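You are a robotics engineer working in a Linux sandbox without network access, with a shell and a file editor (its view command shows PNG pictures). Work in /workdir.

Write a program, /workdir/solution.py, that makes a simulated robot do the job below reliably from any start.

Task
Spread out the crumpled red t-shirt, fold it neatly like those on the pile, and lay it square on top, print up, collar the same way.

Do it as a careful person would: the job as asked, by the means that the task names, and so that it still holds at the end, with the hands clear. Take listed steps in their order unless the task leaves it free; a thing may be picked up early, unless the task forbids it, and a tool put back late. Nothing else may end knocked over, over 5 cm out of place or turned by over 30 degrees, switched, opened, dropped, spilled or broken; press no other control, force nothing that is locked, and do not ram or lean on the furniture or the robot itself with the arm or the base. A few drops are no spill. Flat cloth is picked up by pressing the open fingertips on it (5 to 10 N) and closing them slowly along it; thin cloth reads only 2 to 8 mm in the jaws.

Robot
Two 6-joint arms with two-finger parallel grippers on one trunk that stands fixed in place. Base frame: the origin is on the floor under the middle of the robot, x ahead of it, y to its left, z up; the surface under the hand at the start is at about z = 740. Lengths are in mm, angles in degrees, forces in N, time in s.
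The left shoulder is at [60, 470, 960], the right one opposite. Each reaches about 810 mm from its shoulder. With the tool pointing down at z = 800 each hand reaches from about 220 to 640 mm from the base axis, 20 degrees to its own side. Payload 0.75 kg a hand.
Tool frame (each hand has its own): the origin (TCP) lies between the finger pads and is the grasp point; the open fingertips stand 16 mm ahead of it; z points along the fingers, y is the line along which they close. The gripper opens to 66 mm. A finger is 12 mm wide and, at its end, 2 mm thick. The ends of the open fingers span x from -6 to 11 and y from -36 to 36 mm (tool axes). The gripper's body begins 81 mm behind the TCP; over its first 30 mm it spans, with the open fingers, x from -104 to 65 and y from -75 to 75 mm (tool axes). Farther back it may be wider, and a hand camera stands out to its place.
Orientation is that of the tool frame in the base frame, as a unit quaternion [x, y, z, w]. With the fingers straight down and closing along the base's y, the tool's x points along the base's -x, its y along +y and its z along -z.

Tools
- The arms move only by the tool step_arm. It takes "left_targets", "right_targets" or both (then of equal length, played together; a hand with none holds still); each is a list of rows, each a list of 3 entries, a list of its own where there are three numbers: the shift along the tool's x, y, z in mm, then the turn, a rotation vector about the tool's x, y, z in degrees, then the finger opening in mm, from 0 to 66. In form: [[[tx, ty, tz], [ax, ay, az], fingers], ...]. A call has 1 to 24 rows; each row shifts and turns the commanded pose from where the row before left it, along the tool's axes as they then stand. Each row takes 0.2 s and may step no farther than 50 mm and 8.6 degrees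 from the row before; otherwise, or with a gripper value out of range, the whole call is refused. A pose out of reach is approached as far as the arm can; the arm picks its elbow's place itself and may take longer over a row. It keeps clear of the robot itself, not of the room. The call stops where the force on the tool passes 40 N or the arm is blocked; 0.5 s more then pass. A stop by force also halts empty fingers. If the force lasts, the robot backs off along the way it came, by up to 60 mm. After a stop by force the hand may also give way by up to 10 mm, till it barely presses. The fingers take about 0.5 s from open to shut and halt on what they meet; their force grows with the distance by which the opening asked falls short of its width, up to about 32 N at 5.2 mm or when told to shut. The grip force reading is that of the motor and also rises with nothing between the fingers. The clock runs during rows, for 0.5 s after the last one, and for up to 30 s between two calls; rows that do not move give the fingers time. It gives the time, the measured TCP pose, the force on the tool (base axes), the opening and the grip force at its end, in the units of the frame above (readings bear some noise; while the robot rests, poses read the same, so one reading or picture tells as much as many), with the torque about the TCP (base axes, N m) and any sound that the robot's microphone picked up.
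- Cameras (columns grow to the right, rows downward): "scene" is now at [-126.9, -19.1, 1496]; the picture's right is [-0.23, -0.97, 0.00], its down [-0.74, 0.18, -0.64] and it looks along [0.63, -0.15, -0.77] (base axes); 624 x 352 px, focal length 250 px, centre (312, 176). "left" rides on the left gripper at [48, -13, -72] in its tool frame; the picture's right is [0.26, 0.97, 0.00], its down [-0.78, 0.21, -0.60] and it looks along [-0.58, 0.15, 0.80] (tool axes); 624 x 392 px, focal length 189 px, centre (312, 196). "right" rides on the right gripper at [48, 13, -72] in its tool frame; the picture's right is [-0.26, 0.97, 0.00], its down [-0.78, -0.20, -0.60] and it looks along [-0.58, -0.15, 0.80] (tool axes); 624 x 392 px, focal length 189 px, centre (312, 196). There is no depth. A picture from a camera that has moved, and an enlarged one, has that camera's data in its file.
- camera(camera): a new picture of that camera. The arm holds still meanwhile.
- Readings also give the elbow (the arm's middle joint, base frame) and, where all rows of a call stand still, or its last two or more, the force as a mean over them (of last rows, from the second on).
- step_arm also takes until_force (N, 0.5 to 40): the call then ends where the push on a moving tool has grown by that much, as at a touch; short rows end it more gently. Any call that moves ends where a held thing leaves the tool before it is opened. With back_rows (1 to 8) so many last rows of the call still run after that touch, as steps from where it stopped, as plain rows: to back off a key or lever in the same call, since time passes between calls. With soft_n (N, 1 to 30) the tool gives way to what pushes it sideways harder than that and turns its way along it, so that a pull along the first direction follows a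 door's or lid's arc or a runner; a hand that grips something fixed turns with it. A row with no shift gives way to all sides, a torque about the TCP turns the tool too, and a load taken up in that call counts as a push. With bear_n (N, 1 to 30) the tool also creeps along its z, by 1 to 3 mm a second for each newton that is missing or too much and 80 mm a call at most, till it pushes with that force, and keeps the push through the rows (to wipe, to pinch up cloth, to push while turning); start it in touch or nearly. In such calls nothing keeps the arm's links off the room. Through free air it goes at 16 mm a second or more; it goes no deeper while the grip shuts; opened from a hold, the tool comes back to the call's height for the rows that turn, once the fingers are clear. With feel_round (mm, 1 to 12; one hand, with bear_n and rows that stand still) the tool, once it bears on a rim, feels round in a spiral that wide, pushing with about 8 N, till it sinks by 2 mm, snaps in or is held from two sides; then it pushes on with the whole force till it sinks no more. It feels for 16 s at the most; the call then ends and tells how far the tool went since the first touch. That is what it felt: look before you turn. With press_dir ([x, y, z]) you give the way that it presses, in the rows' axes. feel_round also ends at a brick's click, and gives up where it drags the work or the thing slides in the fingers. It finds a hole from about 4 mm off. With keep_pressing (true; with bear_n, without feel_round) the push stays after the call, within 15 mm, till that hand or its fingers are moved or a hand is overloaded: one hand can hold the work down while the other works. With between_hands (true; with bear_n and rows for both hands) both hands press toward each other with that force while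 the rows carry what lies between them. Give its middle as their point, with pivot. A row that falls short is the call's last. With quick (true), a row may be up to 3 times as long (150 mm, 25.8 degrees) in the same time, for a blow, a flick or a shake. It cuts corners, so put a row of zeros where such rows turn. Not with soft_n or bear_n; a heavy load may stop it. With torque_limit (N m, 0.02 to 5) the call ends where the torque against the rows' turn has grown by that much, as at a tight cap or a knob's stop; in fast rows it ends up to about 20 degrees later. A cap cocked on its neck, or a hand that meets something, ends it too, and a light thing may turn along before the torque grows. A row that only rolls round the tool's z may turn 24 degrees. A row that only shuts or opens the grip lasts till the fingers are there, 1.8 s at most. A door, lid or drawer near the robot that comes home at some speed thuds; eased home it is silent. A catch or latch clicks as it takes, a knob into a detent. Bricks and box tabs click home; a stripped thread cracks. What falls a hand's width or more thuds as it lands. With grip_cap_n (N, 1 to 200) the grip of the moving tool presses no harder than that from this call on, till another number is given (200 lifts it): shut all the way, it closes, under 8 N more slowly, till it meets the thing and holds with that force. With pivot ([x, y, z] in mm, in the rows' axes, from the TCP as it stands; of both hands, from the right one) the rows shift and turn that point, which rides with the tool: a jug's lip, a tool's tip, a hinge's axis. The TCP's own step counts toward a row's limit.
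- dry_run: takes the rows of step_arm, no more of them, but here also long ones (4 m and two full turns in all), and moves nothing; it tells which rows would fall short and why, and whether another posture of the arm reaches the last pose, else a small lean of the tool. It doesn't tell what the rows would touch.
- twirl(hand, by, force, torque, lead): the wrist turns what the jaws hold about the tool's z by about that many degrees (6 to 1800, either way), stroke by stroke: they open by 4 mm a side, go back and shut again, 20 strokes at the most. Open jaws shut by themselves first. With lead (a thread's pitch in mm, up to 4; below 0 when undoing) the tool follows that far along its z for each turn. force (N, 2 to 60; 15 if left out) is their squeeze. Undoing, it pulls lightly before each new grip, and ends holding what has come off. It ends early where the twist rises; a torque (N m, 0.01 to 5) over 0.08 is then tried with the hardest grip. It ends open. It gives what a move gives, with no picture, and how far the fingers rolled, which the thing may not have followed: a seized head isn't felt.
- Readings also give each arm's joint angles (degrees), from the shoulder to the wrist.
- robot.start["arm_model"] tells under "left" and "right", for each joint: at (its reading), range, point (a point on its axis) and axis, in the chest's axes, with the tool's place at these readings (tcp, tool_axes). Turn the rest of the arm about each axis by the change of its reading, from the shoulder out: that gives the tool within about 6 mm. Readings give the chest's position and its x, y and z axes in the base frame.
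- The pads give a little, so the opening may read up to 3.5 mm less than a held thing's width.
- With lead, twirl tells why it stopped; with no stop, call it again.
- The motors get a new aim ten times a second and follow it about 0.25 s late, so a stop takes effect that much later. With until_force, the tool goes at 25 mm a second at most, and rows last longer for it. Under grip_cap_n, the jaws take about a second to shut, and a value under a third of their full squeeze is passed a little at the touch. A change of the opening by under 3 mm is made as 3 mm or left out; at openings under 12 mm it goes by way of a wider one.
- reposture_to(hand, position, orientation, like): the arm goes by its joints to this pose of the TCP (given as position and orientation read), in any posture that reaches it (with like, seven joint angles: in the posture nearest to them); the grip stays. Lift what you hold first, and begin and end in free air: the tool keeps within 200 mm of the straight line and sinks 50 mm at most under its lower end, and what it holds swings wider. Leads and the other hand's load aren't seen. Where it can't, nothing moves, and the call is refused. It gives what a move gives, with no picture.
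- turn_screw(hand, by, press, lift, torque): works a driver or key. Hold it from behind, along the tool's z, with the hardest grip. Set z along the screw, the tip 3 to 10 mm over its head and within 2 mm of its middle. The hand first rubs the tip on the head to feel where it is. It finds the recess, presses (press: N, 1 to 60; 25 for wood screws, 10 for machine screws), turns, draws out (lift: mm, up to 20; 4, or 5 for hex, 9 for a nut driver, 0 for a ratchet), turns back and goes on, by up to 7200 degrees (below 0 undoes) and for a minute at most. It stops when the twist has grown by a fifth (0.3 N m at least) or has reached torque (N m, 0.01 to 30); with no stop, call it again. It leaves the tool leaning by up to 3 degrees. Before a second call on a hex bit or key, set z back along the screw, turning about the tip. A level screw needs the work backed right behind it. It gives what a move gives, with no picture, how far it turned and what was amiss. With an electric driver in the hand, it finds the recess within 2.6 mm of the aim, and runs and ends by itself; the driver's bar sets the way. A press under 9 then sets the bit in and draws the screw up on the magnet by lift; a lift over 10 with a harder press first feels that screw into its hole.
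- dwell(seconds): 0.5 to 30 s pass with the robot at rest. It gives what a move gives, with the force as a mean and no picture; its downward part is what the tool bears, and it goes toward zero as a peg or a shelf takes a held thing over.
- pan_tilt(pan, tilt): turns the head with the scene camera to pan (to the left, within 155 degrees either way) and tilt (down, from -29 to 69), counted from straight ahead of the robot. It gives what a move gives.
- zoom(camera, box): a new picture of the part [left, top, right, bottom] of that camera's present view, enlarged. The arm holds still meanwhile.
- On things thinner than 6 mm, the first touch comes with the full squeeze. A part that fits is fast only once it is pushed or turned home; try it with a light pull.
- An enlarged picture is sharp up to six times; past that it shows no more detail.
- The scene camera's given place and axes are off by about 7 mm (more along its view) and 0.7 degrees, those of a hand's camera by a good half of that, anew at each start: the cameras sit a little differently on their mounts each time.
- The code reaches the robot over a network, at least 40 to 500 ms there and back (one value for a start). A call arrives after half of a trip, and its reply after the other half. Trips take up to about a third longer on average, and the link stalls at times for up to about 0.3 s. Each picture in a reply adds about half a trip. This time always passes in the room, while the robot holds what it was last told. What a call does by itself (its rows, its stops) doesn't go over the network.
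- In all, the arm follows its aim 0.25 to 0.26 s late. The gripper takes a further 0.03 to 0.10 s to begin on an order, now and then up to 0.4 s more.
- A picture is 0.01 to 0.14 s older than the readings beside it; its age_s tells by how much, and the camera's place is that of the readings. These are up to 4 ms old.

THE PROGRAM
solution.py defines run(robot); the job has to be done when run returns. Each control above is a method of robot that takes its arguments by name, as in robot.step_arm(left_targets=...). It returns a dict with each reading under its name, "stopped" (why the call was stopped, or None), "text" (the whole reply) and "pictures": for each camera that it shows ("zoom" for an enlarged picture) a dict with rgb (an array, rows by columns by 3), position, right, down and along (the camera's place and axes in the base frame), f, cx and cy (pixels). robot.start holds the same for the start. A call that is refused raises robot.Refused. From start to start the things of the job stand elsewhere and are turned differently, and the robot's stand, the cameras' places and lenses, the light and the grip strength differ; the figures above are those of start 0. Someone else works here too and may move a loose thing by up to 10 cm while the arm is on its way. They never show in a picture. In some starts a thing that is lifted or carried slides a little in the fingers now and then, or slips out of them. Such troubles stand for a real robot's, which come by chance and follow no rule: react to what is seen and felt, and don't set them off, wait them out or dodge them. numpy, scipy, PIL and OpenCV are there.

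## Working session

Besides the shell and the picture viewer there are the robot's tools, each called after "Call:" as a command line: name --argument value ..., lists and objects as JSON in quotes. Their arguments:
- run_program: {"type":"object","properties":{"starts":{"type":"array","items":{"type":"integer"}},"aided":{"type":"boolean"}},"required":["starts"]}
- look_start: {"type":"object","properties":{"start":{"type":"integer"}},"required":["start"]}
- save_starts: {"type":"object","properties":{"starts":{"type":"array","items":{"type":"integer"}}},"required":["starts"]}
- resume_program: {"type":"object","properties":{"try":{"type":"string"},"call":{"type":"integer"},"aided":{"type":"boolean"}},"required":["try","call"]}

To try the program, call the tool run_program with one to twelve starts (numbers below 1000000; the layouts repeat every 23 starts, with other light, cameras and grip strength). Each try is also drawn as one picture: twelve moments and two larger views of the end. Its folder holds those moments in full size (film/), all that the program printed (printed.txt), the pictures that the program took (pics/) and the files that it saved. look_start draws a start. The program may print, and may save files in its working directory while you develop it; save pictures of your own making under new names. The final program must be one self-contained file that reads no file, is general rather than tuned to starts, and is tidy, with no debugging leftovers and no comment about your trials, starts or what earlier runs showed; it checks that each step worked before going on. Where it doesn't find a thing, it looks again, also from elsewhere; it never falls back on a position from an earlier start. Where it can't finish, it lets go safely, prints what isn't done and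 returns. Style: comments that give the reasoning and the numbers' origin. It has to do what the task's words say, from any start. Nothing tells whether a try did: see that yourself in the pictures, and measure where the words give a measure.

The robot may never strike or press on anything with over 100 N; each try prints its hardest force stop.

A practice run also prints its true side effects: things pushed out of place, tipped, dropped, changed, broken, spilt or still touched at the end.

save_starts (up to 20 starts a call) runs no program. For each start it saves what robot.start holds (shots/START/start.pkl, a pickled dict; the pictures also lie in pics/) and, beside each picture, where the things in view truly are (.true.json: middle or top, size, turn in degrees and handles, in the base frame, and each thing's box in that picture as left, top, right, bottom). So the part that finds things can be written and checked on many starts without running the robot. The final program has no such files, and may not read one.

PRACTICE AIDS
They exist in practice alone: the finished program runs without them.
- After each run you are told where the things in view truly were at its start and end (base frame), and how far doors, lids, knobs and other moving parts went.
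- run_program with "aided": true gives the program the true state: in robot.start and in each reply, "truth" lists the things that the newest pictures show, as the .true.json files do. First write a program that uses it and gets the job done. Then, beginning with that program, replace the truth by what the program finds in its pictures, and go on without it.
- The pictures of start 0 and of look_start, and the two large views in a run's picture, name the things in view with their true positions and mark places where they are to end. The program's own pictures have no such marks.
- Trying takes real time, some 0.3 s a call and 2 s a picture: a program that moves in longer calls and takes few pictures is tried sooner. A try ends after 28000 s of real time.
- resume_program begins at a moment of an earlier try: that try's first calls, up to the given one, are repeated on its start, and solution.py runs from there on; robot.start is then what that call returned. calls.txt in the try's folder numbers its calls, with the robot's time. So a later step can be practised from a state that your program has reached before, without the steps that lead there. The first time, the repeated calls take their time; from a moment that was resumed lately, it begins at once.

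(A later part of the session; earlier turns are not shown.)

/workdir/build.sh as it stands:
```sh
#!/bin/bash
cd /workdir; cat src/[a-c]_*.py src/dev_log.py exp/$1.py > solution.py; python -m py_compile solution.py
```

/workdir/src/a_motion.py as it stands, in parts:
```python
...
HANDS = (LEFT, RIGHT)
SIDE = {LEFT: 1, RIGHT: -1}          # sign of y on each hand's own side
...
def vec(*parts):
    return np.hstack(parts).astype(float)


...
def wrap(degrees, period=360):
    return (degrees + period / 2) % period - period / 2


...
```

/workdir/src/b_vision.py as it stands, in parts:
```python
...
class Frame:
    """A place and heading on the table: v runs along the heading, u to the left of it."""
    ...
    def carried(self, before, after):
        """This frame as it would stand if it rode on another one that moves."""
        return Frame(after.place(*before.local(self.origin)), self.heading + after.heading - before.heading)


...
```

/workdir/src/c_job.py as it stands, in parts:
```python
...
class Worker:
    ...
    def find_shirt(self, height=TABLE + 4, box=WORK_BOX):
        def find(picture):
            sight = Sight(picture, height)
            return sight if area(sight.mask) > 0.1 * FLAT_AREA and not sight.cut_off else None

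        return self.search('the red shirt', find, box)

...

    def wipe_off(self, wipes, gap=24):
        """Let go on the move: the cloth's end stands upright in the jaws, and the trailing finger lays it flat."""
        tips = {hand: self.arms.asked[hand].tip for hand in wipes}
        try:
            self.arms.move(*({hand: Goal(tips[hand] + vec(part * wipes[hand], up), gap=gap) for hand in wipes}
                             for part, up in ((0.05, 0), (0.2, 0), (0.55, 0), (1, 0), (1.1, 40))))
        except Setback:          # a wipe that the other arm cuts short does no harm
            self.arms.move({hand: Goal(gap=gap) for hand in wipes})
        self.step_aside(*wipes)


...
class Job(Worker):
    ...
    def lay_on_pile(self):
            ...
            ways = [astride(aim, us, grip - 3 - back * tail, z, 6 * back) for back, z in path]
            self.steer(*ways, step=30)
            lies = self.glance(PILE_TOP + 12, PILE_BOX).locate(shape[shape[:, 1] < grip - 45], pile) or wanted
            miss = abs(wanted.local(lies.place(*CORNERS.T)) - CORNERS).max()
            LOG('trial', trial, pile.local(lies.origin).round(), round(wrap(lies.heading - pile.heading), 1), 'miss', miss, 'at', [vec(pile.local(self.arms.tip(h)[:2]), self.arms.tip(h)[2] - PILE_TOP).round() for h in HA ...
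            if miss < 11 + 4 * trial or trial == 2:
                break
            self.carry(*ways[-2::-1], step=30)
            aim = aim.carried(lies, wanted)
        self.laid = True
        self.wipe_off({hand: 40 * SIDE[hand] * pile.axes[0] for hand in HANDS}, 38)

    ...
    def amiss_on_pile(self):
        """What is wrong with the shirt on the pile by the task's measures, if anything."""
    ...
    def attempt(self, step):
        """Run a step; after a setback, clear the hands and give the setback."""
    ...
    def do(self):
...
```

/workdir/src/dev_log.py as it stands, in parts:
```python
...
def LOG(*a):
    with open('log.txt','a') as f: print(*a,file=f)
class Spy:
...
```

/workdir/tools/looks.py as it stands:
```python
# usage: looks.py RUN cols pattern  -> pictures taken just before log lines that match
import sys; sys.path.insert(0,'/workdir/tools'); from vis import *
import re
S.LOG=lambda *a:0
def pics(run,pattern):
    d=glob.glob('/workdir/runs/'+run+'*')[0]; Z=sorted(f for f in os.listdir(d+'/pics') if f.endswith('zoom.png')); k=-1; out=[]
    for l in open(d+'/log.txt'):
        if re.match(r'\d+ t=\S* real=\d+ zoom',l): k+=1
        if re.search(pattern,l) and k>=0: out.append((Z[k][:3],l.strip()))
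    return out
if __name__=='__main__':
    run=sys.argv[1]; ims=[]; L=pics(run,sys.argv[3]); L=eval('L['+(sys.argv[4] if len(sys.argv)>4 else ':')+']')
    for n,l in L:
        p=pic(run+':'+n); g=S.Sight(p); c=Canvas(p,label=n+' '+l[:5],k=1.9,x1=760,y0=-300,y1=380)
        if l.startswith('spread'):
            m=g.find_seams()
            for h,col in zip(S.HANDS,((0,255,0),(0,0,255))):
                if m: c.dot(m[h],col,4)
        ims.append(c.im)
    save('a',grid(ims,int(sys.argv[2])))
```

View /workdir/view/a.png

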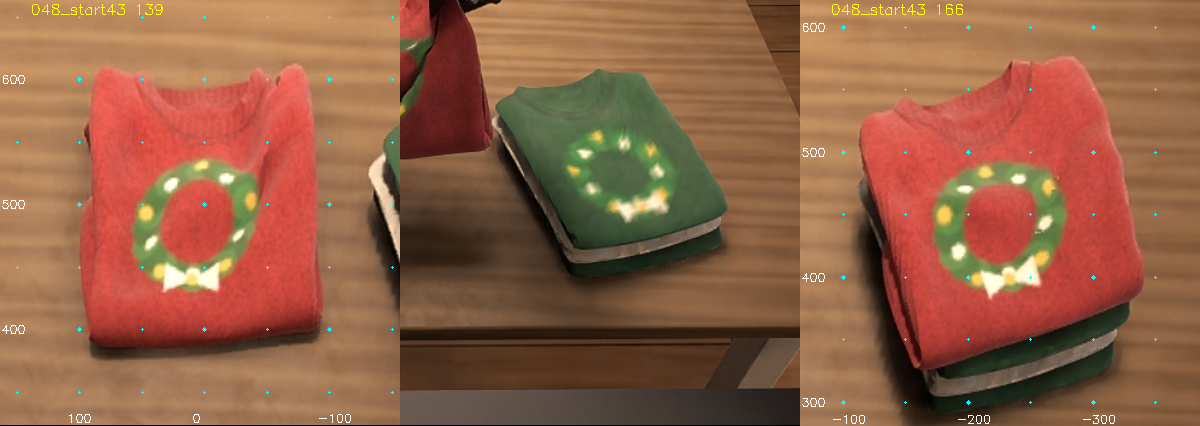

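```bash
cd /workdir; python - <<'E'
import re
p='src/c_job.py'; s=open(p).read()
s=s.replace('''    def wipe_off(self, wipes, gap=24):''','''    def wipe_off(self, wipes, gap=24, rise=0):''')
s=s.replace('''vec(part * wipes[hand], up), gap=gap) for hand in wipes}''','''vec(part * wipes[hand], part * rise + up), gap=gap) for hand in wipes}''')
s=s.replace('''            aim = aim.carried(lies, wanted)
''','''            # The tail swings with the hands and overdoes their turn, so that is corrected by two thirds only.
            aim = aim.carried(lies, Frame(wanted.origin, wanted.heading + wrap(lies.heading - wanted.heading) / 3))
''')
s=s.replace('''        self.wipe_off({hand: 40 * SIDE[hand] * pile.axes[0] for hand in HANDS}, 38)''','''        self.wipe_off({hand: 40 * SIDE[hand] * pile.axes[0] for hand in HANDS}, 38, rise=7)     # so as not to drag the pile''')
open(p,'w').write(s)
E
cat > exp/full2.py <<'E'
def run(robot):
    robot=Spy(robot); robot.limit+=60; j=Job(robot); j.restarts=2
    try:
        j.do()
        if j.laid:
            LOG('FINAL', j.amiss_on_pile())
            j.attempt(j.take_off_pile); j.attempt(j.look_at_pile); j.find_shirt(); LOG('taken off')
    except SystemError as e: print(e)
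E
./build.sh full2
```

```text
(no output)
```

Call:
run_program --starts '[37,62]' --aided true

```text
start 37: the program ran to its end; ended at 286 s after 204 calls; force stops 2, the hardest at 40 N; side effects: holiday tee is still touched; picture: runs/052_start37/film.png
truly, at the start (base frame, mm): small red t-shirt middle [451.0, 114.0, 753.0], its own corners (two of the hem, then the upper outer ends) [[477.0, 252.0, 757.0], [376.0, 98.0, 741.0], [623.0, 167.0, 744.0], [485.0, 79.0, 756.0]], the middle of its top edge [482.0, 90.0, 750.0], 34% lying open; folded green t-shirt middle [470.0, -331.0, 792.0], turned -90.0 degrees; folded cream t-shirt middle [478.0, -325.0, 771.0], turned -89.0 degrees; folded green t-shirt middle [470.0, -333.0, 750.0], turned -91.0 degrees
truly, at the end (base frame, mm): small red t-shirt middle [516.0, 80.0, 945.0], its own corners (two of the hem, then the upper outer ends) [[437.0, 52.0, 742.0], [537.0, 44.0, 765.0], [580.0, 77.0, 1041.0], [584.0, 86.0, 860.0]], the middle of its top edge [574.0, 85.0, 1110.0], 9% lying open
tuck_hem: a move ended early: stopped in row 3 (right hand): the force on the tool passed its limit at 40 N (the readings are from after the stop); the commanded pose is now the measured one
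tuck_hem: a move ended early: stopped in row 3 (right hand): the force on the tool passed its limit at 40 N (the readings are from after the stop); the commanded pose is now the measured one
Not done: the shirt on the pile is not folded neatly.
take_off_pile: a move ended early: out of reach
look_at_pile: the pile is not in sight

start 62: the program ran to its end; ended at 380 s after 255 calls; force stops 1, the hardest at 40 N; side effects: tee pile was pushed out of place; holiday tee is still touched; picture: runs/052_start62/film.png
truly, at the start (base frame, mm): small red t-shirt middle [308.0, 46.0, 753.0], its own corners (two of the hem, then the upper outer ends) [[389.0, 161.0, 757.0], [233.0, 62.0, 741.0], [486.0, 23.0, 744.0], [324.0, 0.0, 755.0]], the middle of its top edge [326.0, 11.0, 750.0], 35% lying open; folded green t-shirt middle [320.0, -331.0, 792.0], turned -90.0 degrees; folded cream t-shirt middle [328.0, -325.0, 771.0], turned -89.0 degrees; folded green t-shirt middle [320.0, -333.0, 750.0], turned -91.0 degrees
truly, at the end (base frame, mm): small red t-shirt middle [302.0, -252.0, 835.0], its own corners (two of the hem, then the upper outer ends) [[309.0, -246.0, 811.0], [390.0, -275.0, 825.0], [292.0, -266.0, 825.0], [306.0, -206.0, 806.0]], the middle of its top edge [416.0, -248.0, 808.0], 22% lying open; folded green t-shirt middle [325.0, -232.0, 792.0], turned -83.0 degrees; folded cream t-shirt middle [331.0, -225.0, 771.0], turned -81.0 degrees; folded green t-shirt middle [322.0, -216.0, 750.0], turned -82.0 degrees
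spread_out: a hand does not reach the place to pinch
spread_out: a hand does not reach the place to pinch
spread_out: a hand does not reach the place to pinch
spread_out: a hand does not reach the place to pinch
lay_on_pile: a move ended early: stopped in row 3 (right hand): the force on the tool passed its limit at 40 N (the readings are from after the stop); the commanded pose is now the measured one
dev time limit
```

```bash
cd /workdir; grep -v "truth\|^[0-9]* t=\|widths\|green\|^chain" runs/052_start37/log.txt | cut -c1-260
```

```text
calibrated 4 [0.5  0.32 0.41]
pile at [ 460. -327.] 3
pile [ 459.50901141 -326.95538209] 2.5454084873199463 near 276.0
pile at [ 459. -327.] 2
spread None area 0.35 print 0.0
trail 202.0
span 415.3294240519913 sag 51.46464201434378 slack 17.005677737762873
span 430.63453401597786 sag 53.92357093698911 slack 18.00599671979928
spread {'left': array([367.,  49.]), 'right': array([ 540., -127.])} area 0.62 print 0.0
spread {'left': array([296., 177.]), 'right': array([321., -98.])} area 0.97 print 0.0
line [687.  66.] -175.5 shown [431. 312. 316. 223.] amiss [12.7  4.5  1.3 -4.5]
line [686.  66.] -175.5 shown [430. 312. 316. 223.] amiss [12.6  4.5  1.3 -4.5]
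fold at -171.00000000000009 96.49999999999989 96.99999999999994 shift [29.  1.] more 29.399999999999817
fold at -87.39194007739135 93.28388015478299 88.00000000000007 shift [-13.  -8.] more 13.124536340522354
strip [678.  65.] -175.5 length 428.0 top 89.0 all 149.0
hem left 99.59048470900754 4.499633497556596
strip [686.  63.] -176.5 length 428.0 top 89.0 all 149.0
hem right 148.7332342862459 33.60441960010415
    !! stopped in row 3 (right hand): the force on the tool passed its limit at 40 N (the readings are from after the stop); the commanded pose is now the measured one ['stopped in row 3 (right hand): the force on the tool passed its limit at 40 N (the reading
SETBACK tuck_hem a move ended early: stopped in row 3 (right hand): the force on the tool passed its limit at 40 N (the readings are from after the stop); the commanded pose is now the measured one
strip [691.  56.] -177.8 length 431.0 top 89.0 all 147.0
hem left 88.80392813657481 67.33059748702185
hem right 146.66398951616586 34.5455436319169
    !! stopped in row 3 (right hand): the force on the tool passed its limit at 40 N (the readings are from after the stop); the commanded pose is now the measured one ['stopped in row 3 (right hand): the force on the tool passed its limit at 40 N (the reading
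SETBACK tuck_hem a move ended early: stopped in row 3 (right hand): the force on the tool passed its limit at 40 N (the readings are from after the stop); the commanded pose is now the measured one
strip [691.  55.] -178.0 length 431.0 top 89.0 all 146.0
hem left 89.28519874541944 67.66252264332255
hem right 146.05851955506216 33.99749247099745
strip [689.  56.] -178.0 length 429.0 top 90.0 all 125.0
hem left 85.42683530860289 83.79319816924419
hem right 108.73488894262034 82.68647517230598
strip [687.  55.] -178.0 length 427.0 top 90.0 all 122.0
strip [687.  54.] -178.0 length 427.0 top 90.0 all 121.0
demand the sides are not folded in neatly False
length back 81.84583165255026 hem [565.26446321  43.92499873] end [572.8013018   44.19277323] heading 2.0347919069419618 2.0347919069419618
packet [490.  39.] 12.0 [191. 209.] out 24.649900075217076 print 4072.0
demand the packet is not neat False
packet [489.  40.] 11.0 [189. 209.] out 26.89705851625564 print 4072.0
demand the packet is not neat False
pile at [ 459. -327.] 2
touch [ 510. -442.  740.] 8.6 None
pushed [ 505. -422.  739.] [-2.  2. -9.] -5.2
pushed [ 484. -382.  746.] [-1. -1. -7.] -4.6
pushed [ 463. -343.  745.] [-1. -1. -6.] -4.3
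pushed [ 444. -306.  747.] [ 1. -1. -5.] -5.4
pile at [ 454. -208.] 0
packet [490.  39.] 12.0 [190. 209.] out 25.131418219634867 print 4028.0
demand the packet is not neat False
tail 143.01105856286904 grip [527.09484706  47.06319468] {'left': np.float64(54.985018517661615), 'right': -46} tops [98. 99.]
pile at [ 454. -209.] 0
misfit 3.5
trial 0 [3. 6.] 0.0 miss 3.000000000000014 at [array([38., 37., 27.]), array([-30.,  38.,  19.])] grip 38.417524203716525
on pile [-2. -1.] 0.0 [179. 206.] out 24.0 edges [-2. 20. -6.  0.]
demand the shirt on the pile is not folded neatly False
on pile [-1. -1.] 0.0 [180. 206.] out 24.0 edges [-2. 20. -6.  0.]
    !! stopped in row 14 (right hand): the force on the tool changed by as much as was asked; the commanded pose now lies on the row's line, as far along as the tool got ["stopped in row 14 (right hand): the force on the tool changed by as much as was asked; t
touch [448. -89. 753.] -0.1 stopped in row 14 
pushed [ 447. -110.  748.] [ -3.   1. -10.] -4.3
pushed [ 446. -143.  753.] [-4.  3. -9.] -4.2
pushed [ 447. -174.  753.] [-3.  3. -9.] -3.8
pushed [ 448. -203.  755.] [-3.  4. -7.] -4.7
pushed [ 448. -233.  755.] [-3.  5. -6.] -3.3
pile at [ 450. -336.] 0
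on pile [-2. -1.] 0.0 [182. 210.] out 20.0 edges [ 1. 18. -4.  0.]
FINAL the shirt on the pile is not folded neatly
    !! None ['right hand out of reach, approached as far as the arm can: row 8 (row 8: the arm is stretched; short by 13.0 mm and 1.0 degrees)']
SETBACK take_off_pile a move ended early: out of reach
    !! stopped in row 16 (right hand): the arm was blocked; the commanded pose is now the measured one ['stopped in row 16 (right hand): the arm was blocked; the commanded pose is now the measured one']
    !! None ['right hand out of reach, approached as far as the arm can: row 1 (row 1: joint 3 at its end (1 is at the shoulder); short by 14.0 mm and 2.0 degrees)']
SETBACK look_at_pile the pile is not in sight
    !! None ['right hand out of reach, approached as far as the arm can: row 1 (row 1: joint 3 at its end (1 is at the shoulder); short by 15.0 mm and 2.0 degrees)']
    !! None ['right hand out of reach, approached as far as the arm can: row 1 (row 1: joint 3 at its end (1 is at the shoulder); short by 12.0 mm and 2.0 degrees)']
taken off
```

```bash
cd /workdir; grep -v "truth\|^[0-9]* t=\|widths\|green\|^chain" runs/052_start62/log.txt | cut -c1-260
```

```text
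calibrated 4 [ 0.28 -0.55  0.23]
pile at [ 320. -330.] 2
pile [ 320.17591827 -330.35576681] 2.0 near 228.0
pile at [ 320. -330.] 2
spread None area 0.33 print 0.0
trail 208.0
span 403.48851148168046 sag -0.8384529867807942 slack 0.0
spread None area 0.57 print 0.0
trail 152.0
trail 170.0
span 401.8768160963047 sag -9.587445462760343 slack 0.0
spread {'left': array([462.,  67.]), 'right': array([ 560., -140.])} area 0.56 print 1844.0
SETBACK spread_out a hand does not reach the place to pinch
pile at [ 320. -330.] 2
spread {'left': array([463.,  68.]), 'right': array([ 560., -140.])} area 0.56 print 1832.0
SETBACK spread_out a hand does not reach the place to pinch
pile at [ 320. -330.] 2
spread {'left': array([463.,  68.]), 'right': array([ 565., -140.])} area 0.56 print 1856.0
SETBACK spread_out a hand does not reach the place to pinch
pile at [ 320. -330.] 2
spread {'left': array([462.,  67.]), 'right': array([ 565., -140.])} area 0.56 print 1824.0
SETBACK spread_out a hand does not reach the place to pinch
pile at [ 320. -330.] 2
spread {'left': array([462.,  67.]), 'right': array([ 561., -140.])} area 0.56 print 1832.0
trail 66.0
trail 202.0
trail 166.0
span 386.7539199733699 sag 20.15191519870814 slack 2.8000556440221644
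spread {'right': array([370.,  38.]), 'left': array([529., 262.])} area 0.61 print 616.0
trail 182.0
span 396.54870574981527 sag 36.35633940583193 slack 8.888582215007695
spread {'right': array([327.,  98.]), 'left': array([533., 277.])} area 0.72 print 0.0
spread {'left': array([299., 151.]), 'right': array([ 286., -127.])} area 0.93 print 0.0
line [662.  25.] -178.4 shown [422. 304. 303. 215.] amiss [-18.6   1.6   5.2  -5.8]
line [662.  24.] -178.5 shown [422. 303. 303. 215.] amiss [-18.9   1.5   4.8  -5.7]
fold at -194.5 90.49999999999996 70.99999999999996 shift [  7. -20.] more 6.999999999999948
fold at -80.99999999999997 98.50000000000001 94.0 shift [-11.  -7.] more 11.39999999999996
strip [646.  25.] -177.4 length 407.0 top 93.0 all 151.0
hem left 150.54990708195652 63.41917878316952
strip [644.  26.] -177.4 length 405.0 top 91.0 all 112.0
hem right 108.27747571222335 -4.782166099677411
strip [648.  24.] -177.4 length 409.0 top 93.0 all 118.0
hem left 117.94379102329171 48.859372453942626
strip [648.  25.] -177.4 length 409.0 top 92.0 all 92.0
hem right 85.0409692811705 82.21132819329081
strip [648.  25.] -177.4 length 409.0 top 93.0 all 93.0
demand the sides are not folded in neatly True
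length back 43.13216581527047 hem [575.9254412   32.38015731] end [586.91373385  32.88752752] heading 2.643680840993511 2.643680840993511
packet [510.  27.] 9.1 [209. 204.] out 17.791732815827885 print 2516.0
demand the packet is not neat False
packet [510.  27.] 9.1 [209. 204.] out 17.791732815827885 print 2492.0
demand the packet is not neat False
pile at [ 320. -330.] 2
    !! stopped in row 19 (right hand): the force on the tool changed by as much as was asked; the commanded pose now lies on the row's line, as far along as the tool got ["stopped in row 19 (right hand): the force on the tool changed by as much as was asked; t
touch [ 304. -446.  743.] 4.3 stopped in row 19 
pushed [ 300. -431.  748.] [-1. -2. -4.] -5.4
pushed [ 302. -389.  749.] [-6. -3. -3.] -1.1
pushed [ 313. -350.  752.] [-2. -3.  1.] 4.0
pushed [ 319. -310.  748.] [-2. -4.  0.] 3.4
pile at [ 315. -208.] 10
touch [242. -99. 755.] 6.7 None
pushed [ 243. -125.  769.] [-1. -5. 11.] -3.5
pushed [ 273. -134.  775.] [-2. -4. 21.] 1.1
pile at [ 324. -233.] 8
packet [510.  27.] 9.1 [209. 204.] out 17.79173281582787 print 2548.0
demand the packet is not neat False
tail 130.44311011244855 grip [538.4934549   31.09814573] {'left': np.float64(55.0), 'right': np.float64(-72.71304160746894)} tops [ 82. 108.]
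    !! stopped in row 3 (right hand): the force on the tool passed its limit at 40 N (the readings are from after the stop); the commanded pose is now the measured one ['stopped in row 3 (right hand): the force on the tool passed its limit at 40 N (the reading
SETBACK lay_on_pile a move ended early: stopped in row 3 (right hand): the force on the tool passed its limit at 40 N (the readings are from after the stop); the commanded pose is now the measured one
packet [512.  23.] 7.1 [210. 206.] out 12.3780175484318 print 2124.0
demand the packet is not neat True
tail 131.6509994160415 grip [540.20841337  26.6646859 ] {'left': np.float64(47.63242805696133), 'right': np.float64(-72.71304160746894)} tops [ 74.63242806 105.36757194]
pile at [ 324. -233.] 8
misfit 2.8
trial 0 [ -6. -19.] 13.5 miss 48.28514791569842 at [array([39., 26., 17.]), array([-58.,  28.,  20.])] grip 28.630399958587375
```

View /workdir/runs/052_start37/film.png

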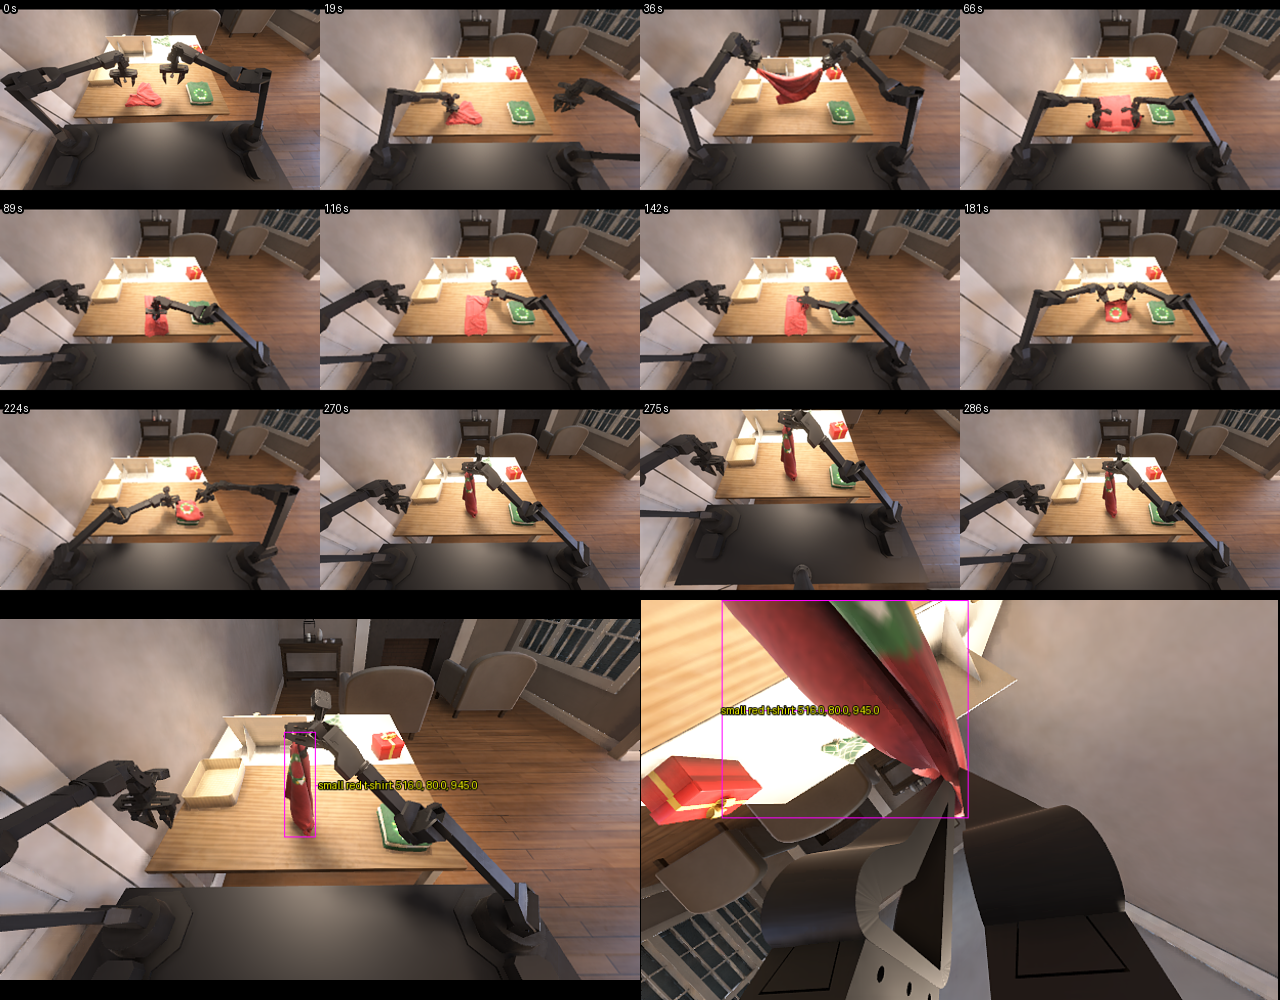

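```bash
cd /workdir; grep -v "truth\|green" runs/052_start37/log.txt | grep -n -B7 -A3 "passed its limit" | cut -c1-220 | head -80; grep -v "truth\|green" runs/052_start37/log.txt | tail -32 | cut -c1-230
```

```text
93-   widths [(20, -83, 82), (75, -85, 141), (130, -86, 121), (185, -85, 90), (240, -85, 88), (295, -88, 87), (350, -88, 88), (405, -83, 79)]
94-strip [686.  63.] -176.5 length 428.0 top 89.0 all 149.0
95-hem right 148.7332342862459 33.60441960010415
96-72 t=116.5 real=3 step_arm pinch<tuck_hem | r [649, -75, 787] F[-12, -10, 4] gap 39.9/0 w[-29, 31, 48]
97-73 t= real=1 zoom zoom<glance
98-74 t=118.0 real=5 step_arm press_and_shut<pinch | r [655, -68, 750] F[-14, -9, 12] gap 36.9/0 w[-36, 25, 55]
99-75 t=119.0 real=5 step_arm press_and_shut<pinch | r [655, -69, 749] F[-2, -1, 3] gap 2.1/33 w[-36, 25, 56]
100:    !! stopped in row 3 (right hand): the force on the tool passed its limit at 40 N (the readings are from after the stop); the commanded pose is now the measured one ['stopped in row 3 (right hand): the force on th
101:SETBACK tuck_hem a move ended early: stopped in row 3 (right hand): the force on the tool passed its limit at 40 N (the readings are from after the stop); the commanded pose is now the measured one
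102-76 t=120.2 real=7 step_arm let_go<set_down | l [299, 468, 977] F[-1, 0, 0] gap 30.6/0 w[1, 77, -1] | r [654, -66, 750] F[2, 2, -1] gap 30.0/0 w[-37, 25, 56]
103-77 t=124.0 real=9 step_arm step_aside<let_go | l [302, 470, 976] F[8, 1, 1] gap 39.6/0 w[1, 77, -1] | r [302, -468, 979] F[8, 0, 2] gap 40.2/0 w[1, 76, -1]
104-78 t= real=1 zoom zoom<search
105-   widths [(20, -84, 109), (75, -88, 142), (130, -90, 121), (185, -88, 91), (240, -86, 87), (295, -88, 87), (350, -88, 89), (405, -83, 83)]
106-strip [691.  56.] -177.8 length 431.0 top 89.0 all 147.0
107-hem left 88.80392813657481 67.33059748702185
108-hem right 146.66398951616586 34.5455436319169
109-79 t=127.7 real=3 step_arm pinch<tuck_hem | r [651, -80, 794] F[-12, -10, 3] gap 37.2/0 w[-30, 32, 50]
110-80 t= real=1 zoom zoom<glance
111-81 t=129.2 real=4 step_arm press_and_shut<pinch | r [654, -76, 751] F[3, 2, 0] gap 36.9/0 w[-38, 26, 59]
112:    !! stopped in row 3 (right hand): the force on the tool passed its limit at 40 N (the readings are from after the stop); the commanded pose is now the measured one ['stopped in row 3 (right hand): the force on th
113:SETBACK tuck_hem a move ended early: stopped in row 3 (right hand): the force on the tool passed its limit at 40 N (the readings are from after the stop); the commanded pose is now the measured one
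114-82 t=130.2 real=5 step_arm let_go<set_down | l [301, 469, 975] F[0, 0, 0] gap 30.6/0 w[1, 77, -1] | r [654, -76, 751] F[1, 0, -1] gap 30.0/0 w[-38, 26, 59]
115-83 t=133.7 real=5 step_arm step_aside<let_go | l [303, 470, 973] F[8, 1, 3] gap 39.6/0 w[1, 77, -1] | r [303, -469, 982] F[7, 1, 2] gap 39.9/0 w[1, 77, -1]
116-84 t= real=1 zoom zoom<search
175 t= real=2 zoom zoom<search
176 t=270.1 real=7 pan_tilt turn_head<search
177 t= real=1 camera turn_head<search
178 t= real=1 zoom zoom<search
179 t=271.6 real=7 pan_tilt turn_head<search
180 t= real=2 camera turn_head<search
181 t= real=1 zoom zoom<search
182 t=273.4 real=9 pan_tilt turn_head<search
183 t= real=1 camera turn_head<search
184 t= real=1 zoom zoom<search
185 t=274.9 real=7 pan_tilt turn_head<search
186 t= real=1 camera turn_head<search
187 t= real=1 zoom zoom<search
188 t=276.3 real=6 pan_tilt turn_head<search
189 t= real=1 camera turn_head<search
SETBACK look_at_pile the pile is not in sight
190 t=277.1 real=4 step_arm let_go<set_down | l [301, 470, 975] F[9, 0, 2] gap 30.0/0 w[0, 77, 0]
191 t=278.7 real=9 step_arm step_aside<let_go | l [300, 470, 980] F[8, 0, 1] gap 40.2/0 w[0, 77, 0]
192 t=279.4 real=4 step_arm set_down<attempt | r [515, 81, 1152] F[6, 9, 6] gap 3.9/25 w[-32, 62, 50]
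    !! None ['right hand out of reach, approached as far as the arm can: row 1 (row 1: joint 3 at its end (1 is at the shoulder); short by 15.0 mm and 2.0 degrees)']
193 t=280.4 real=5 step_arm let_go<set_down | l [298, 468, 980] F[8, 1, 3] gap 30.0/0 w[0, 77, 1]
194 t=281.9 real=8 step_arm step_aside<let_go | l [297, 470, 981] F[8, 0, 2] gap 40.2/0 w[0, 77, 0]
195 t=282.7 real=4 step_arm set_down<attempt | r [516, 80, 1152] F[-4, -5, -3] gap 3.9/24 w[-32, 61, 50]
    !! None ['right hand out of reach, approached as far as the arm can: row 1 (row 1: joint 3 at its end (1 is at the shoulder); short by 12.0 mm and 2.0 degrees)']
196 t=283.5 real=4 reposture_to unwind<attempt
197 t= real=2 zoom zoom<search
198 t=284.6 real=6 pan_tilt turn_head<search
199 t= real=1 camera turn_head<search
200 t= real=1 zoom zoom<search
201 t=285.8 real=6 pan_tilt turn_head<search
202 t= real=1 camera turn_head<search
taken off
```

```bash
cd /workdir; python tools/looks.py 052_start37 4 'strip|^line|^packet|fold at'
```

```text
(no output)
```

View /workdir/view/a.png

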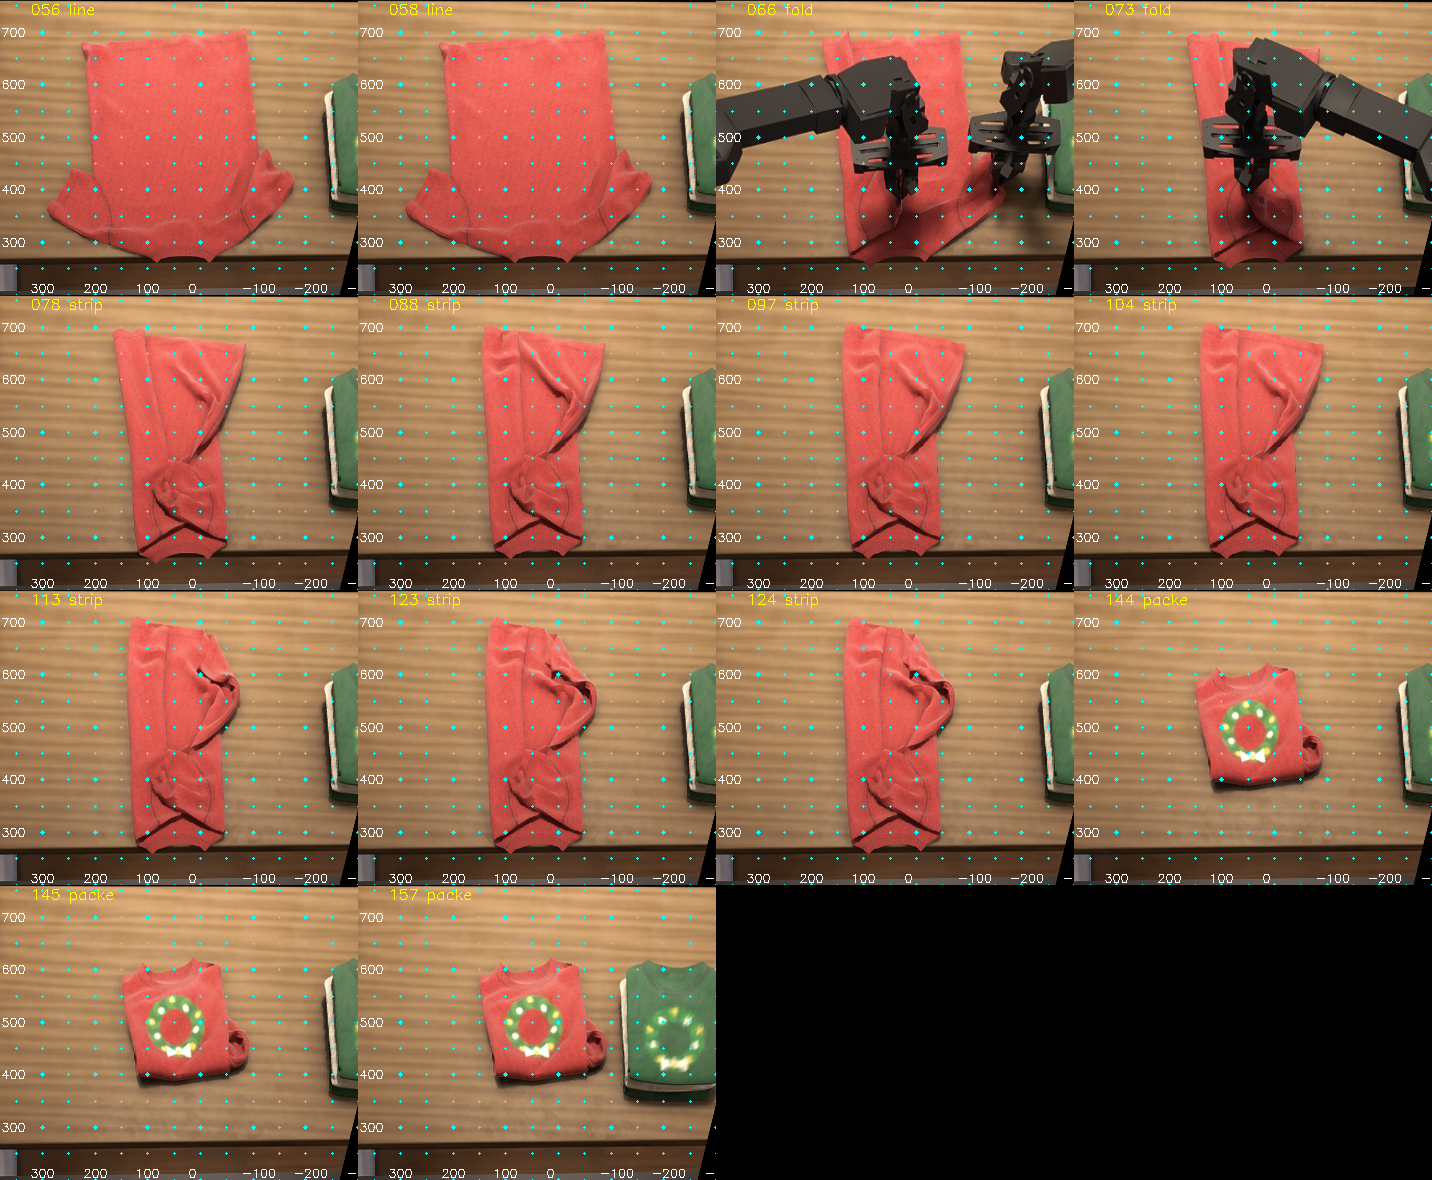

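```bash
cd /workdir; python tools/looks.py 052_start62 5 '^spread|trail|strip|^line|^packet|^trial|^pile at'; grep -v "truth" runs/052_start62/log.txt | tail -75 | cut -c1-200
```

```text
demand the packet is not neat False
212 t= real=1 zoom zoom<search
pile at [ 320. -330.] 2
213 t=314.3 real=4 step_arm push_pile<move_pile | r [306, -447, 765] F[3, -2, 4] gap 66.0/0 w[35, 34, -133]
214 t=318.7 real=4 step_arm feel_down<push_pile | r [304, -446, 743] F[-3, -1, 4] gap 65.5/0 w[40, 30, -138]
    !! stopped in row 19 (right hand): the force on the tool changed by as much as was asked; the commanded pose now lies on the row's line, as far along as the tool got ["stopped in row 19 (right han
touch [ 304. -446.  743.] 4.3 stopped in row 19 
215 t=319.8 real=3 step_arm push_pile<move_pile | r [300, -431, 748] F[8, -3, -5] gap 66.0/0 w[38, 30, -132]
     green ([319, -318, 792], -88.0) ([328, -315, 771], -87.0) ([322, -323, 750], -90.0)
pushed [ 300. -431.  748.] [-1. -2. -4.] -5.4
216 t=321.0 real=4 step_arm push_pile<move_pile | r [302, -389, 749] F[-3, -2, -1] gap 66.0/0 w[41, 28, -125]
     green ([319, -280, 792], -83.0) ([327, -273, 771], -82.0) ([322, -280, 750], -84.0)
pushed [ 302. -389.  749.] [-6. -3. -3.] -1.1
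217 t=322.1 real=3 step_arm push_pile<move_pile | r [313, -350, 752] F[-6, -4, 4] gap 66.0/0 w[42, 26, -116]
     green ([317, -244, 792], -80.0) ([324, -237, 771], -79.0) ([320, -242, 750], -81.0)
pushed [ 313. -350.  752.] [-2. -3.  1.] 4.0
218 t=323.3 real=4 step_arm push_pile<move_pile | r [319, -310, 748] F[-6, -3, 3] gap 66.0/0 w[43, 25, -109]
     green ([315, -207, 792], -81.0) ([322, -201, 771], -80.0) ([318, -206, 750], -82.0)
pushed [ 319. -310.  748.] [-2. -4.  0.] 3.4
219 t=327.4 real=5 step_arm push_pile<move_pile | r [297, -468, 972] F[1, 1, -6] gap 40.0/0 w[0, 77, 0]
     green ([315, -206, 792], -81.0) ([322, -200, 771], -80.0) ([318, -205, 750], -82.0)
220 t= real=1 zoom zoom<search
pile at [ 315. -208.] 10
221 t=331.1 real=4 step_arm push_pile<move_pile | r [242, -98, 764] F[1, 2, 2] gap 66.0/0 w[-10, 67, 154]
222 t=336.4 real=8 step_arm feel_down<push_pile | r [242, -99, 755] F[0, 2, 7] gap 66.0/0 w[-11, 66, 155]
touch [242. -99. 755.] 6.7 None
223 t=337.8 real=3 step_arm push_pile<move_pile | r [243, -125, 769] F[4, 10, -4] gap 66.0/0 w[-11, 67, 153]
     green ([317, -213, 792], -79.0) ([323, -207, 771], -78.0) ([318, -208, 750], -81.0)
pushed [ 243. -125.  769.] [-1. -5. 11.] -3.5
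224 t=338.9 real=5 step_arm push_pile<move_pile | r [273, -134, 775] F[-4, -8, 1] gap 66.0/0 w[-10, 68, 157]
     green ([325, -232, 792], -83.0) ([331, -225, 771], -81.0) ([322, -216, 750], -82.0)
pushed [ 273. -134.  775.] [-2. -4. 21.] 1.1
225 t=343.2 real=7 step_arm push_pile<move_pile | r [298, -469, 999] F[0, 0, -6] gap 40.0/0 w[0, 82, 1]
226 t= real=1 zoom zoom<search
pile at [ 324. -233.] 8
227 t= real=1 zoom zoom<search
packet [510.  27.] 9.1 [209. 204.] out 17.79173281582787 print 2548.0
demand the packet is not neat False
tail 130.44311011244855 grip [538.4934549   31.09814573] {'left': np.float64(55.0), 'right': np.float64(-72.71304160746894)} tops [ 82. 108.]
228 t=346.6 real=3 step_arm pinch<lay_on_pile | l [528, 85, 800] F[-7, 6, 2] gap 66.0/0 w[14, 22, 36] | r [551, -45, 821] F[-9, -6, 1] gap 66.0/0 w[16, 64, 22]
229 t= real=1 zoom zoom<glance
230 t=347.8 real=19 step_arm press_and_shut<pinch | l [528, 83, 765] F[-7, 6, 2] gap 66.0/0 w[17, 18, 32] | r [552, -40, 764] F[0, -1, 3] gap 66.0/0 w[16, 58, 21]
231 t=348.6 real=12 step_arm press_and_shut<pinch | l [531, 82, 758] F[-9, 6, 7] gap 65.8/0 w[18, 17, 31] | r [553, -40, 759] F[2, 0, 18] gap 66.0/0 w[18, 54, 20]
232 t=349.8 real=28 step_arm press_and_shut<pinch | l [532, 78, 744] F[8, -8, -1] gap 3.8/33 w[19, 16, 31] | r [550, -34, 756] F[-5, -2, 3] gap 10.5/12 w[18, 54, 19]
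    !! stopped in row 3 (right hand): the force on the tool passed its limit at 40 N (the readings are from after the stop); the commanded pose is now the measured one ['stopped in row 3 (right hand):
SETBACK lay_on_pile a move ended early: stopped in row 3 (right hand): the force on the tool passed its limit at 40 N (the readings are from after the stop); the commanded pose is now the measured one
233 t=350.7 real=19 step_arm let_go<set_down | l [533, 78, 749] F[8, -7, 1] gap 29.0/0 w[18, 16, 31] | r [552, -35, 756] F[-5, -2, 0] gap 29.5/0 w[18, 54, 19]
234 t=354.3 real=28 step_arm step_aside<let_go | l [303, 470, 983] F[8, 0, 1] gap 39.8/0 w[1, 77, -1] | r [302, -468, 978] F[8, 0, 2] gap 39.5/0 w[1, 76, -1]
235 t= real=1 zoom zoom<search
packet [512.  23.] 7.1 [210. 206.] out 12.3780175484318 print 2124.0
demand the packet is not neat True
tail 131.6509994160415 grip [540.20841337  26.6646859 ] {'left': np.float64(47.63242805696133), 'right': np.float64(-72.71304160746894)} tops [ 74.63242806 105.36757194]
236 t=357.6 real=4 step_arm pinch<lay_on_pile | l [532, 78, 810] F[-6, 6, 3] gap 65.8/0 w[15, 24, 32] | r [551, -50, 807] F[-12, -10, 2] gap 65.5/0 w[16, 58, 23]
237 t= real=1 zoom zoom<glance
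238 t=358.6 real=7 step_arm press_and_shut<pinch | l [535, 74, 764] F[-8, 6, 3] gap 65.8/0 w[18, 20, 30] | r [551, -45, 762] F[-14, -12, 3] gap 65.5/0 w[17, 54, 22]
239 t=359.4 real=11 step_arm press_and_shut<pinch | l [535, 74, 757] F[-8, 6, 6] gap 65.5/0 w[19, 19, 28] | r [552, -44, 759] F[-18, -15, 11] gap 65.8/0 w[18, 54, 22]
240 t=361.2 real=33 step_arm press_and_shut<pinch | l [540, 66, 741] F[-8, 7, 8] gap 5.5/4 w[19, 17, 28] | r [557, -32, 754] F[-3, -3, 12] gap 8.8/33 w[18, 52, 22]
241 t=362.0 real=21 step_arm press_and_shut<pinch | l [540, 66, 741] F[-7, 6, 9] gap 5.5/4 w[19, 17, 28] | r [557, -32, 754] F[-1, -2, 13] gap 8.8/33 w[18, 52, 22]
242 t=362.7 real=11 step_arm press_and_shut<pinch | l [540, 66, 741] F[-6, 6, 7] gap 5.5/4 w[19, 17, 28] | r [557, -32, 754] F[-2, -2, 11] gap 8.8/33 w[18, 52, 22]
243 t=365.3 real=58 step_arm carry<lay_on_pile | l [446, 54, 958] F[0, 0, -6] gap 4.0/32 w[1, 41, 53] | r [459, -43, 952] F[-1, 0, -6] gap 8.2/33 w[13, 67, 33]
244 t= real=2 zoom zoom<lay_on_pile
pile at [ 324. -233.] 8
245 t=368.4 real=61 step_arm carry<steer | l [218, -211, 990] F[-2, 18, -5] gap 3.8/33 w[-26, 57, 99] | r [231, -301, 995] F[6, 5, 2] gap 8.2/33 w[18, 63, 17]
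246 t=369.5 real=25 step_arm carry<steer | l [224, -213, 940] F[0, -4, 3] gap 3.8/33 w[-25, 56, 99] | r [236, -304, 939] F[-1, 2, 4] gap 8.2/33 w[22, 51, 9]
247 t=370.7 real=32 step_arm carry<steer | l [286, -201, 895] F[0, -5, 4] gap 3.8/33 w[-23, 50, 94] | r [294, -297, 891] F[-7, -2, 0] gap 8.2/33 w[29, 41, -5]
248 t=371.9 real=29 step_arm carry<steer | l [337, -190, 847] F[-4, 13, 1] gap 3.8/33 w[-21, 45, 90] | r [350, -290, 853] F[-7, -2, 2] gap 8.2/33 w[35, 36, -15]
249 t=372.8 real=20 step_arm carry<steer | l [345, -191, 819] F[-7, 18, 2] gap 3.8/33 w[-20, 43, 89] | r [360, -287, 822] F[-8, -2, 4] gap 8.2/32 w[41, 31, -23]
250 t= real=3 zoom zoom<glance
misfit 2.8
trial 0 [ -6. -19.] 13.5 miss 48.28514791569842 at [array([39., 26., 17.]), array([-58.,  28.,  20.])] grip 28.630399958587375
251 t=375.5 real=56 step_arm carry<lay_on_pile | l [218, -208, 946] F[2, -15, -2] gap 3.8/33 w[-25, 57, 99] | r [230, -307, 967] F[2, 0, -6] gap 8.2/33 w[20, 59, 13]
252 t=376.5 real=10 step_arm carry<steer | l [244, -192, 975] F[4, -16, 0] gap 3.8/33 w[-16, 59, 82] | r [243, -283, 980] F[-5, -5, -3] gap 8.2/33 w[14, 55, 31]
253 t=377.6 real=21 step_arm carry<steer | l [253, -186, 964] F[-1, 6, 2] gap 3.8/33 w[-15, 59, 80] | r [255, -277, 939] F[-1, 1, 4] gap 8.2/33 w[16, 45, 26]
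254 t=379.0 real=27 step_arm carry<steer | l [314, -186, 889] F[-6, 18, 0] gap 3.8/33 w[-12, 52, 75] | r [307, -286, 891] F[-7, -2, 0] gap 8.2/33 w[26, 36, 8]
255 t=380.2 real=22 step_arm carry<steer | l [367, -188, 852] F[-8, 18, 0] gap 3.8/33 w[-10, 44, 70] | r [365, -287, 853] F[-8, -2, 2] gap 8.2/33 w[33, 32, -5]
```

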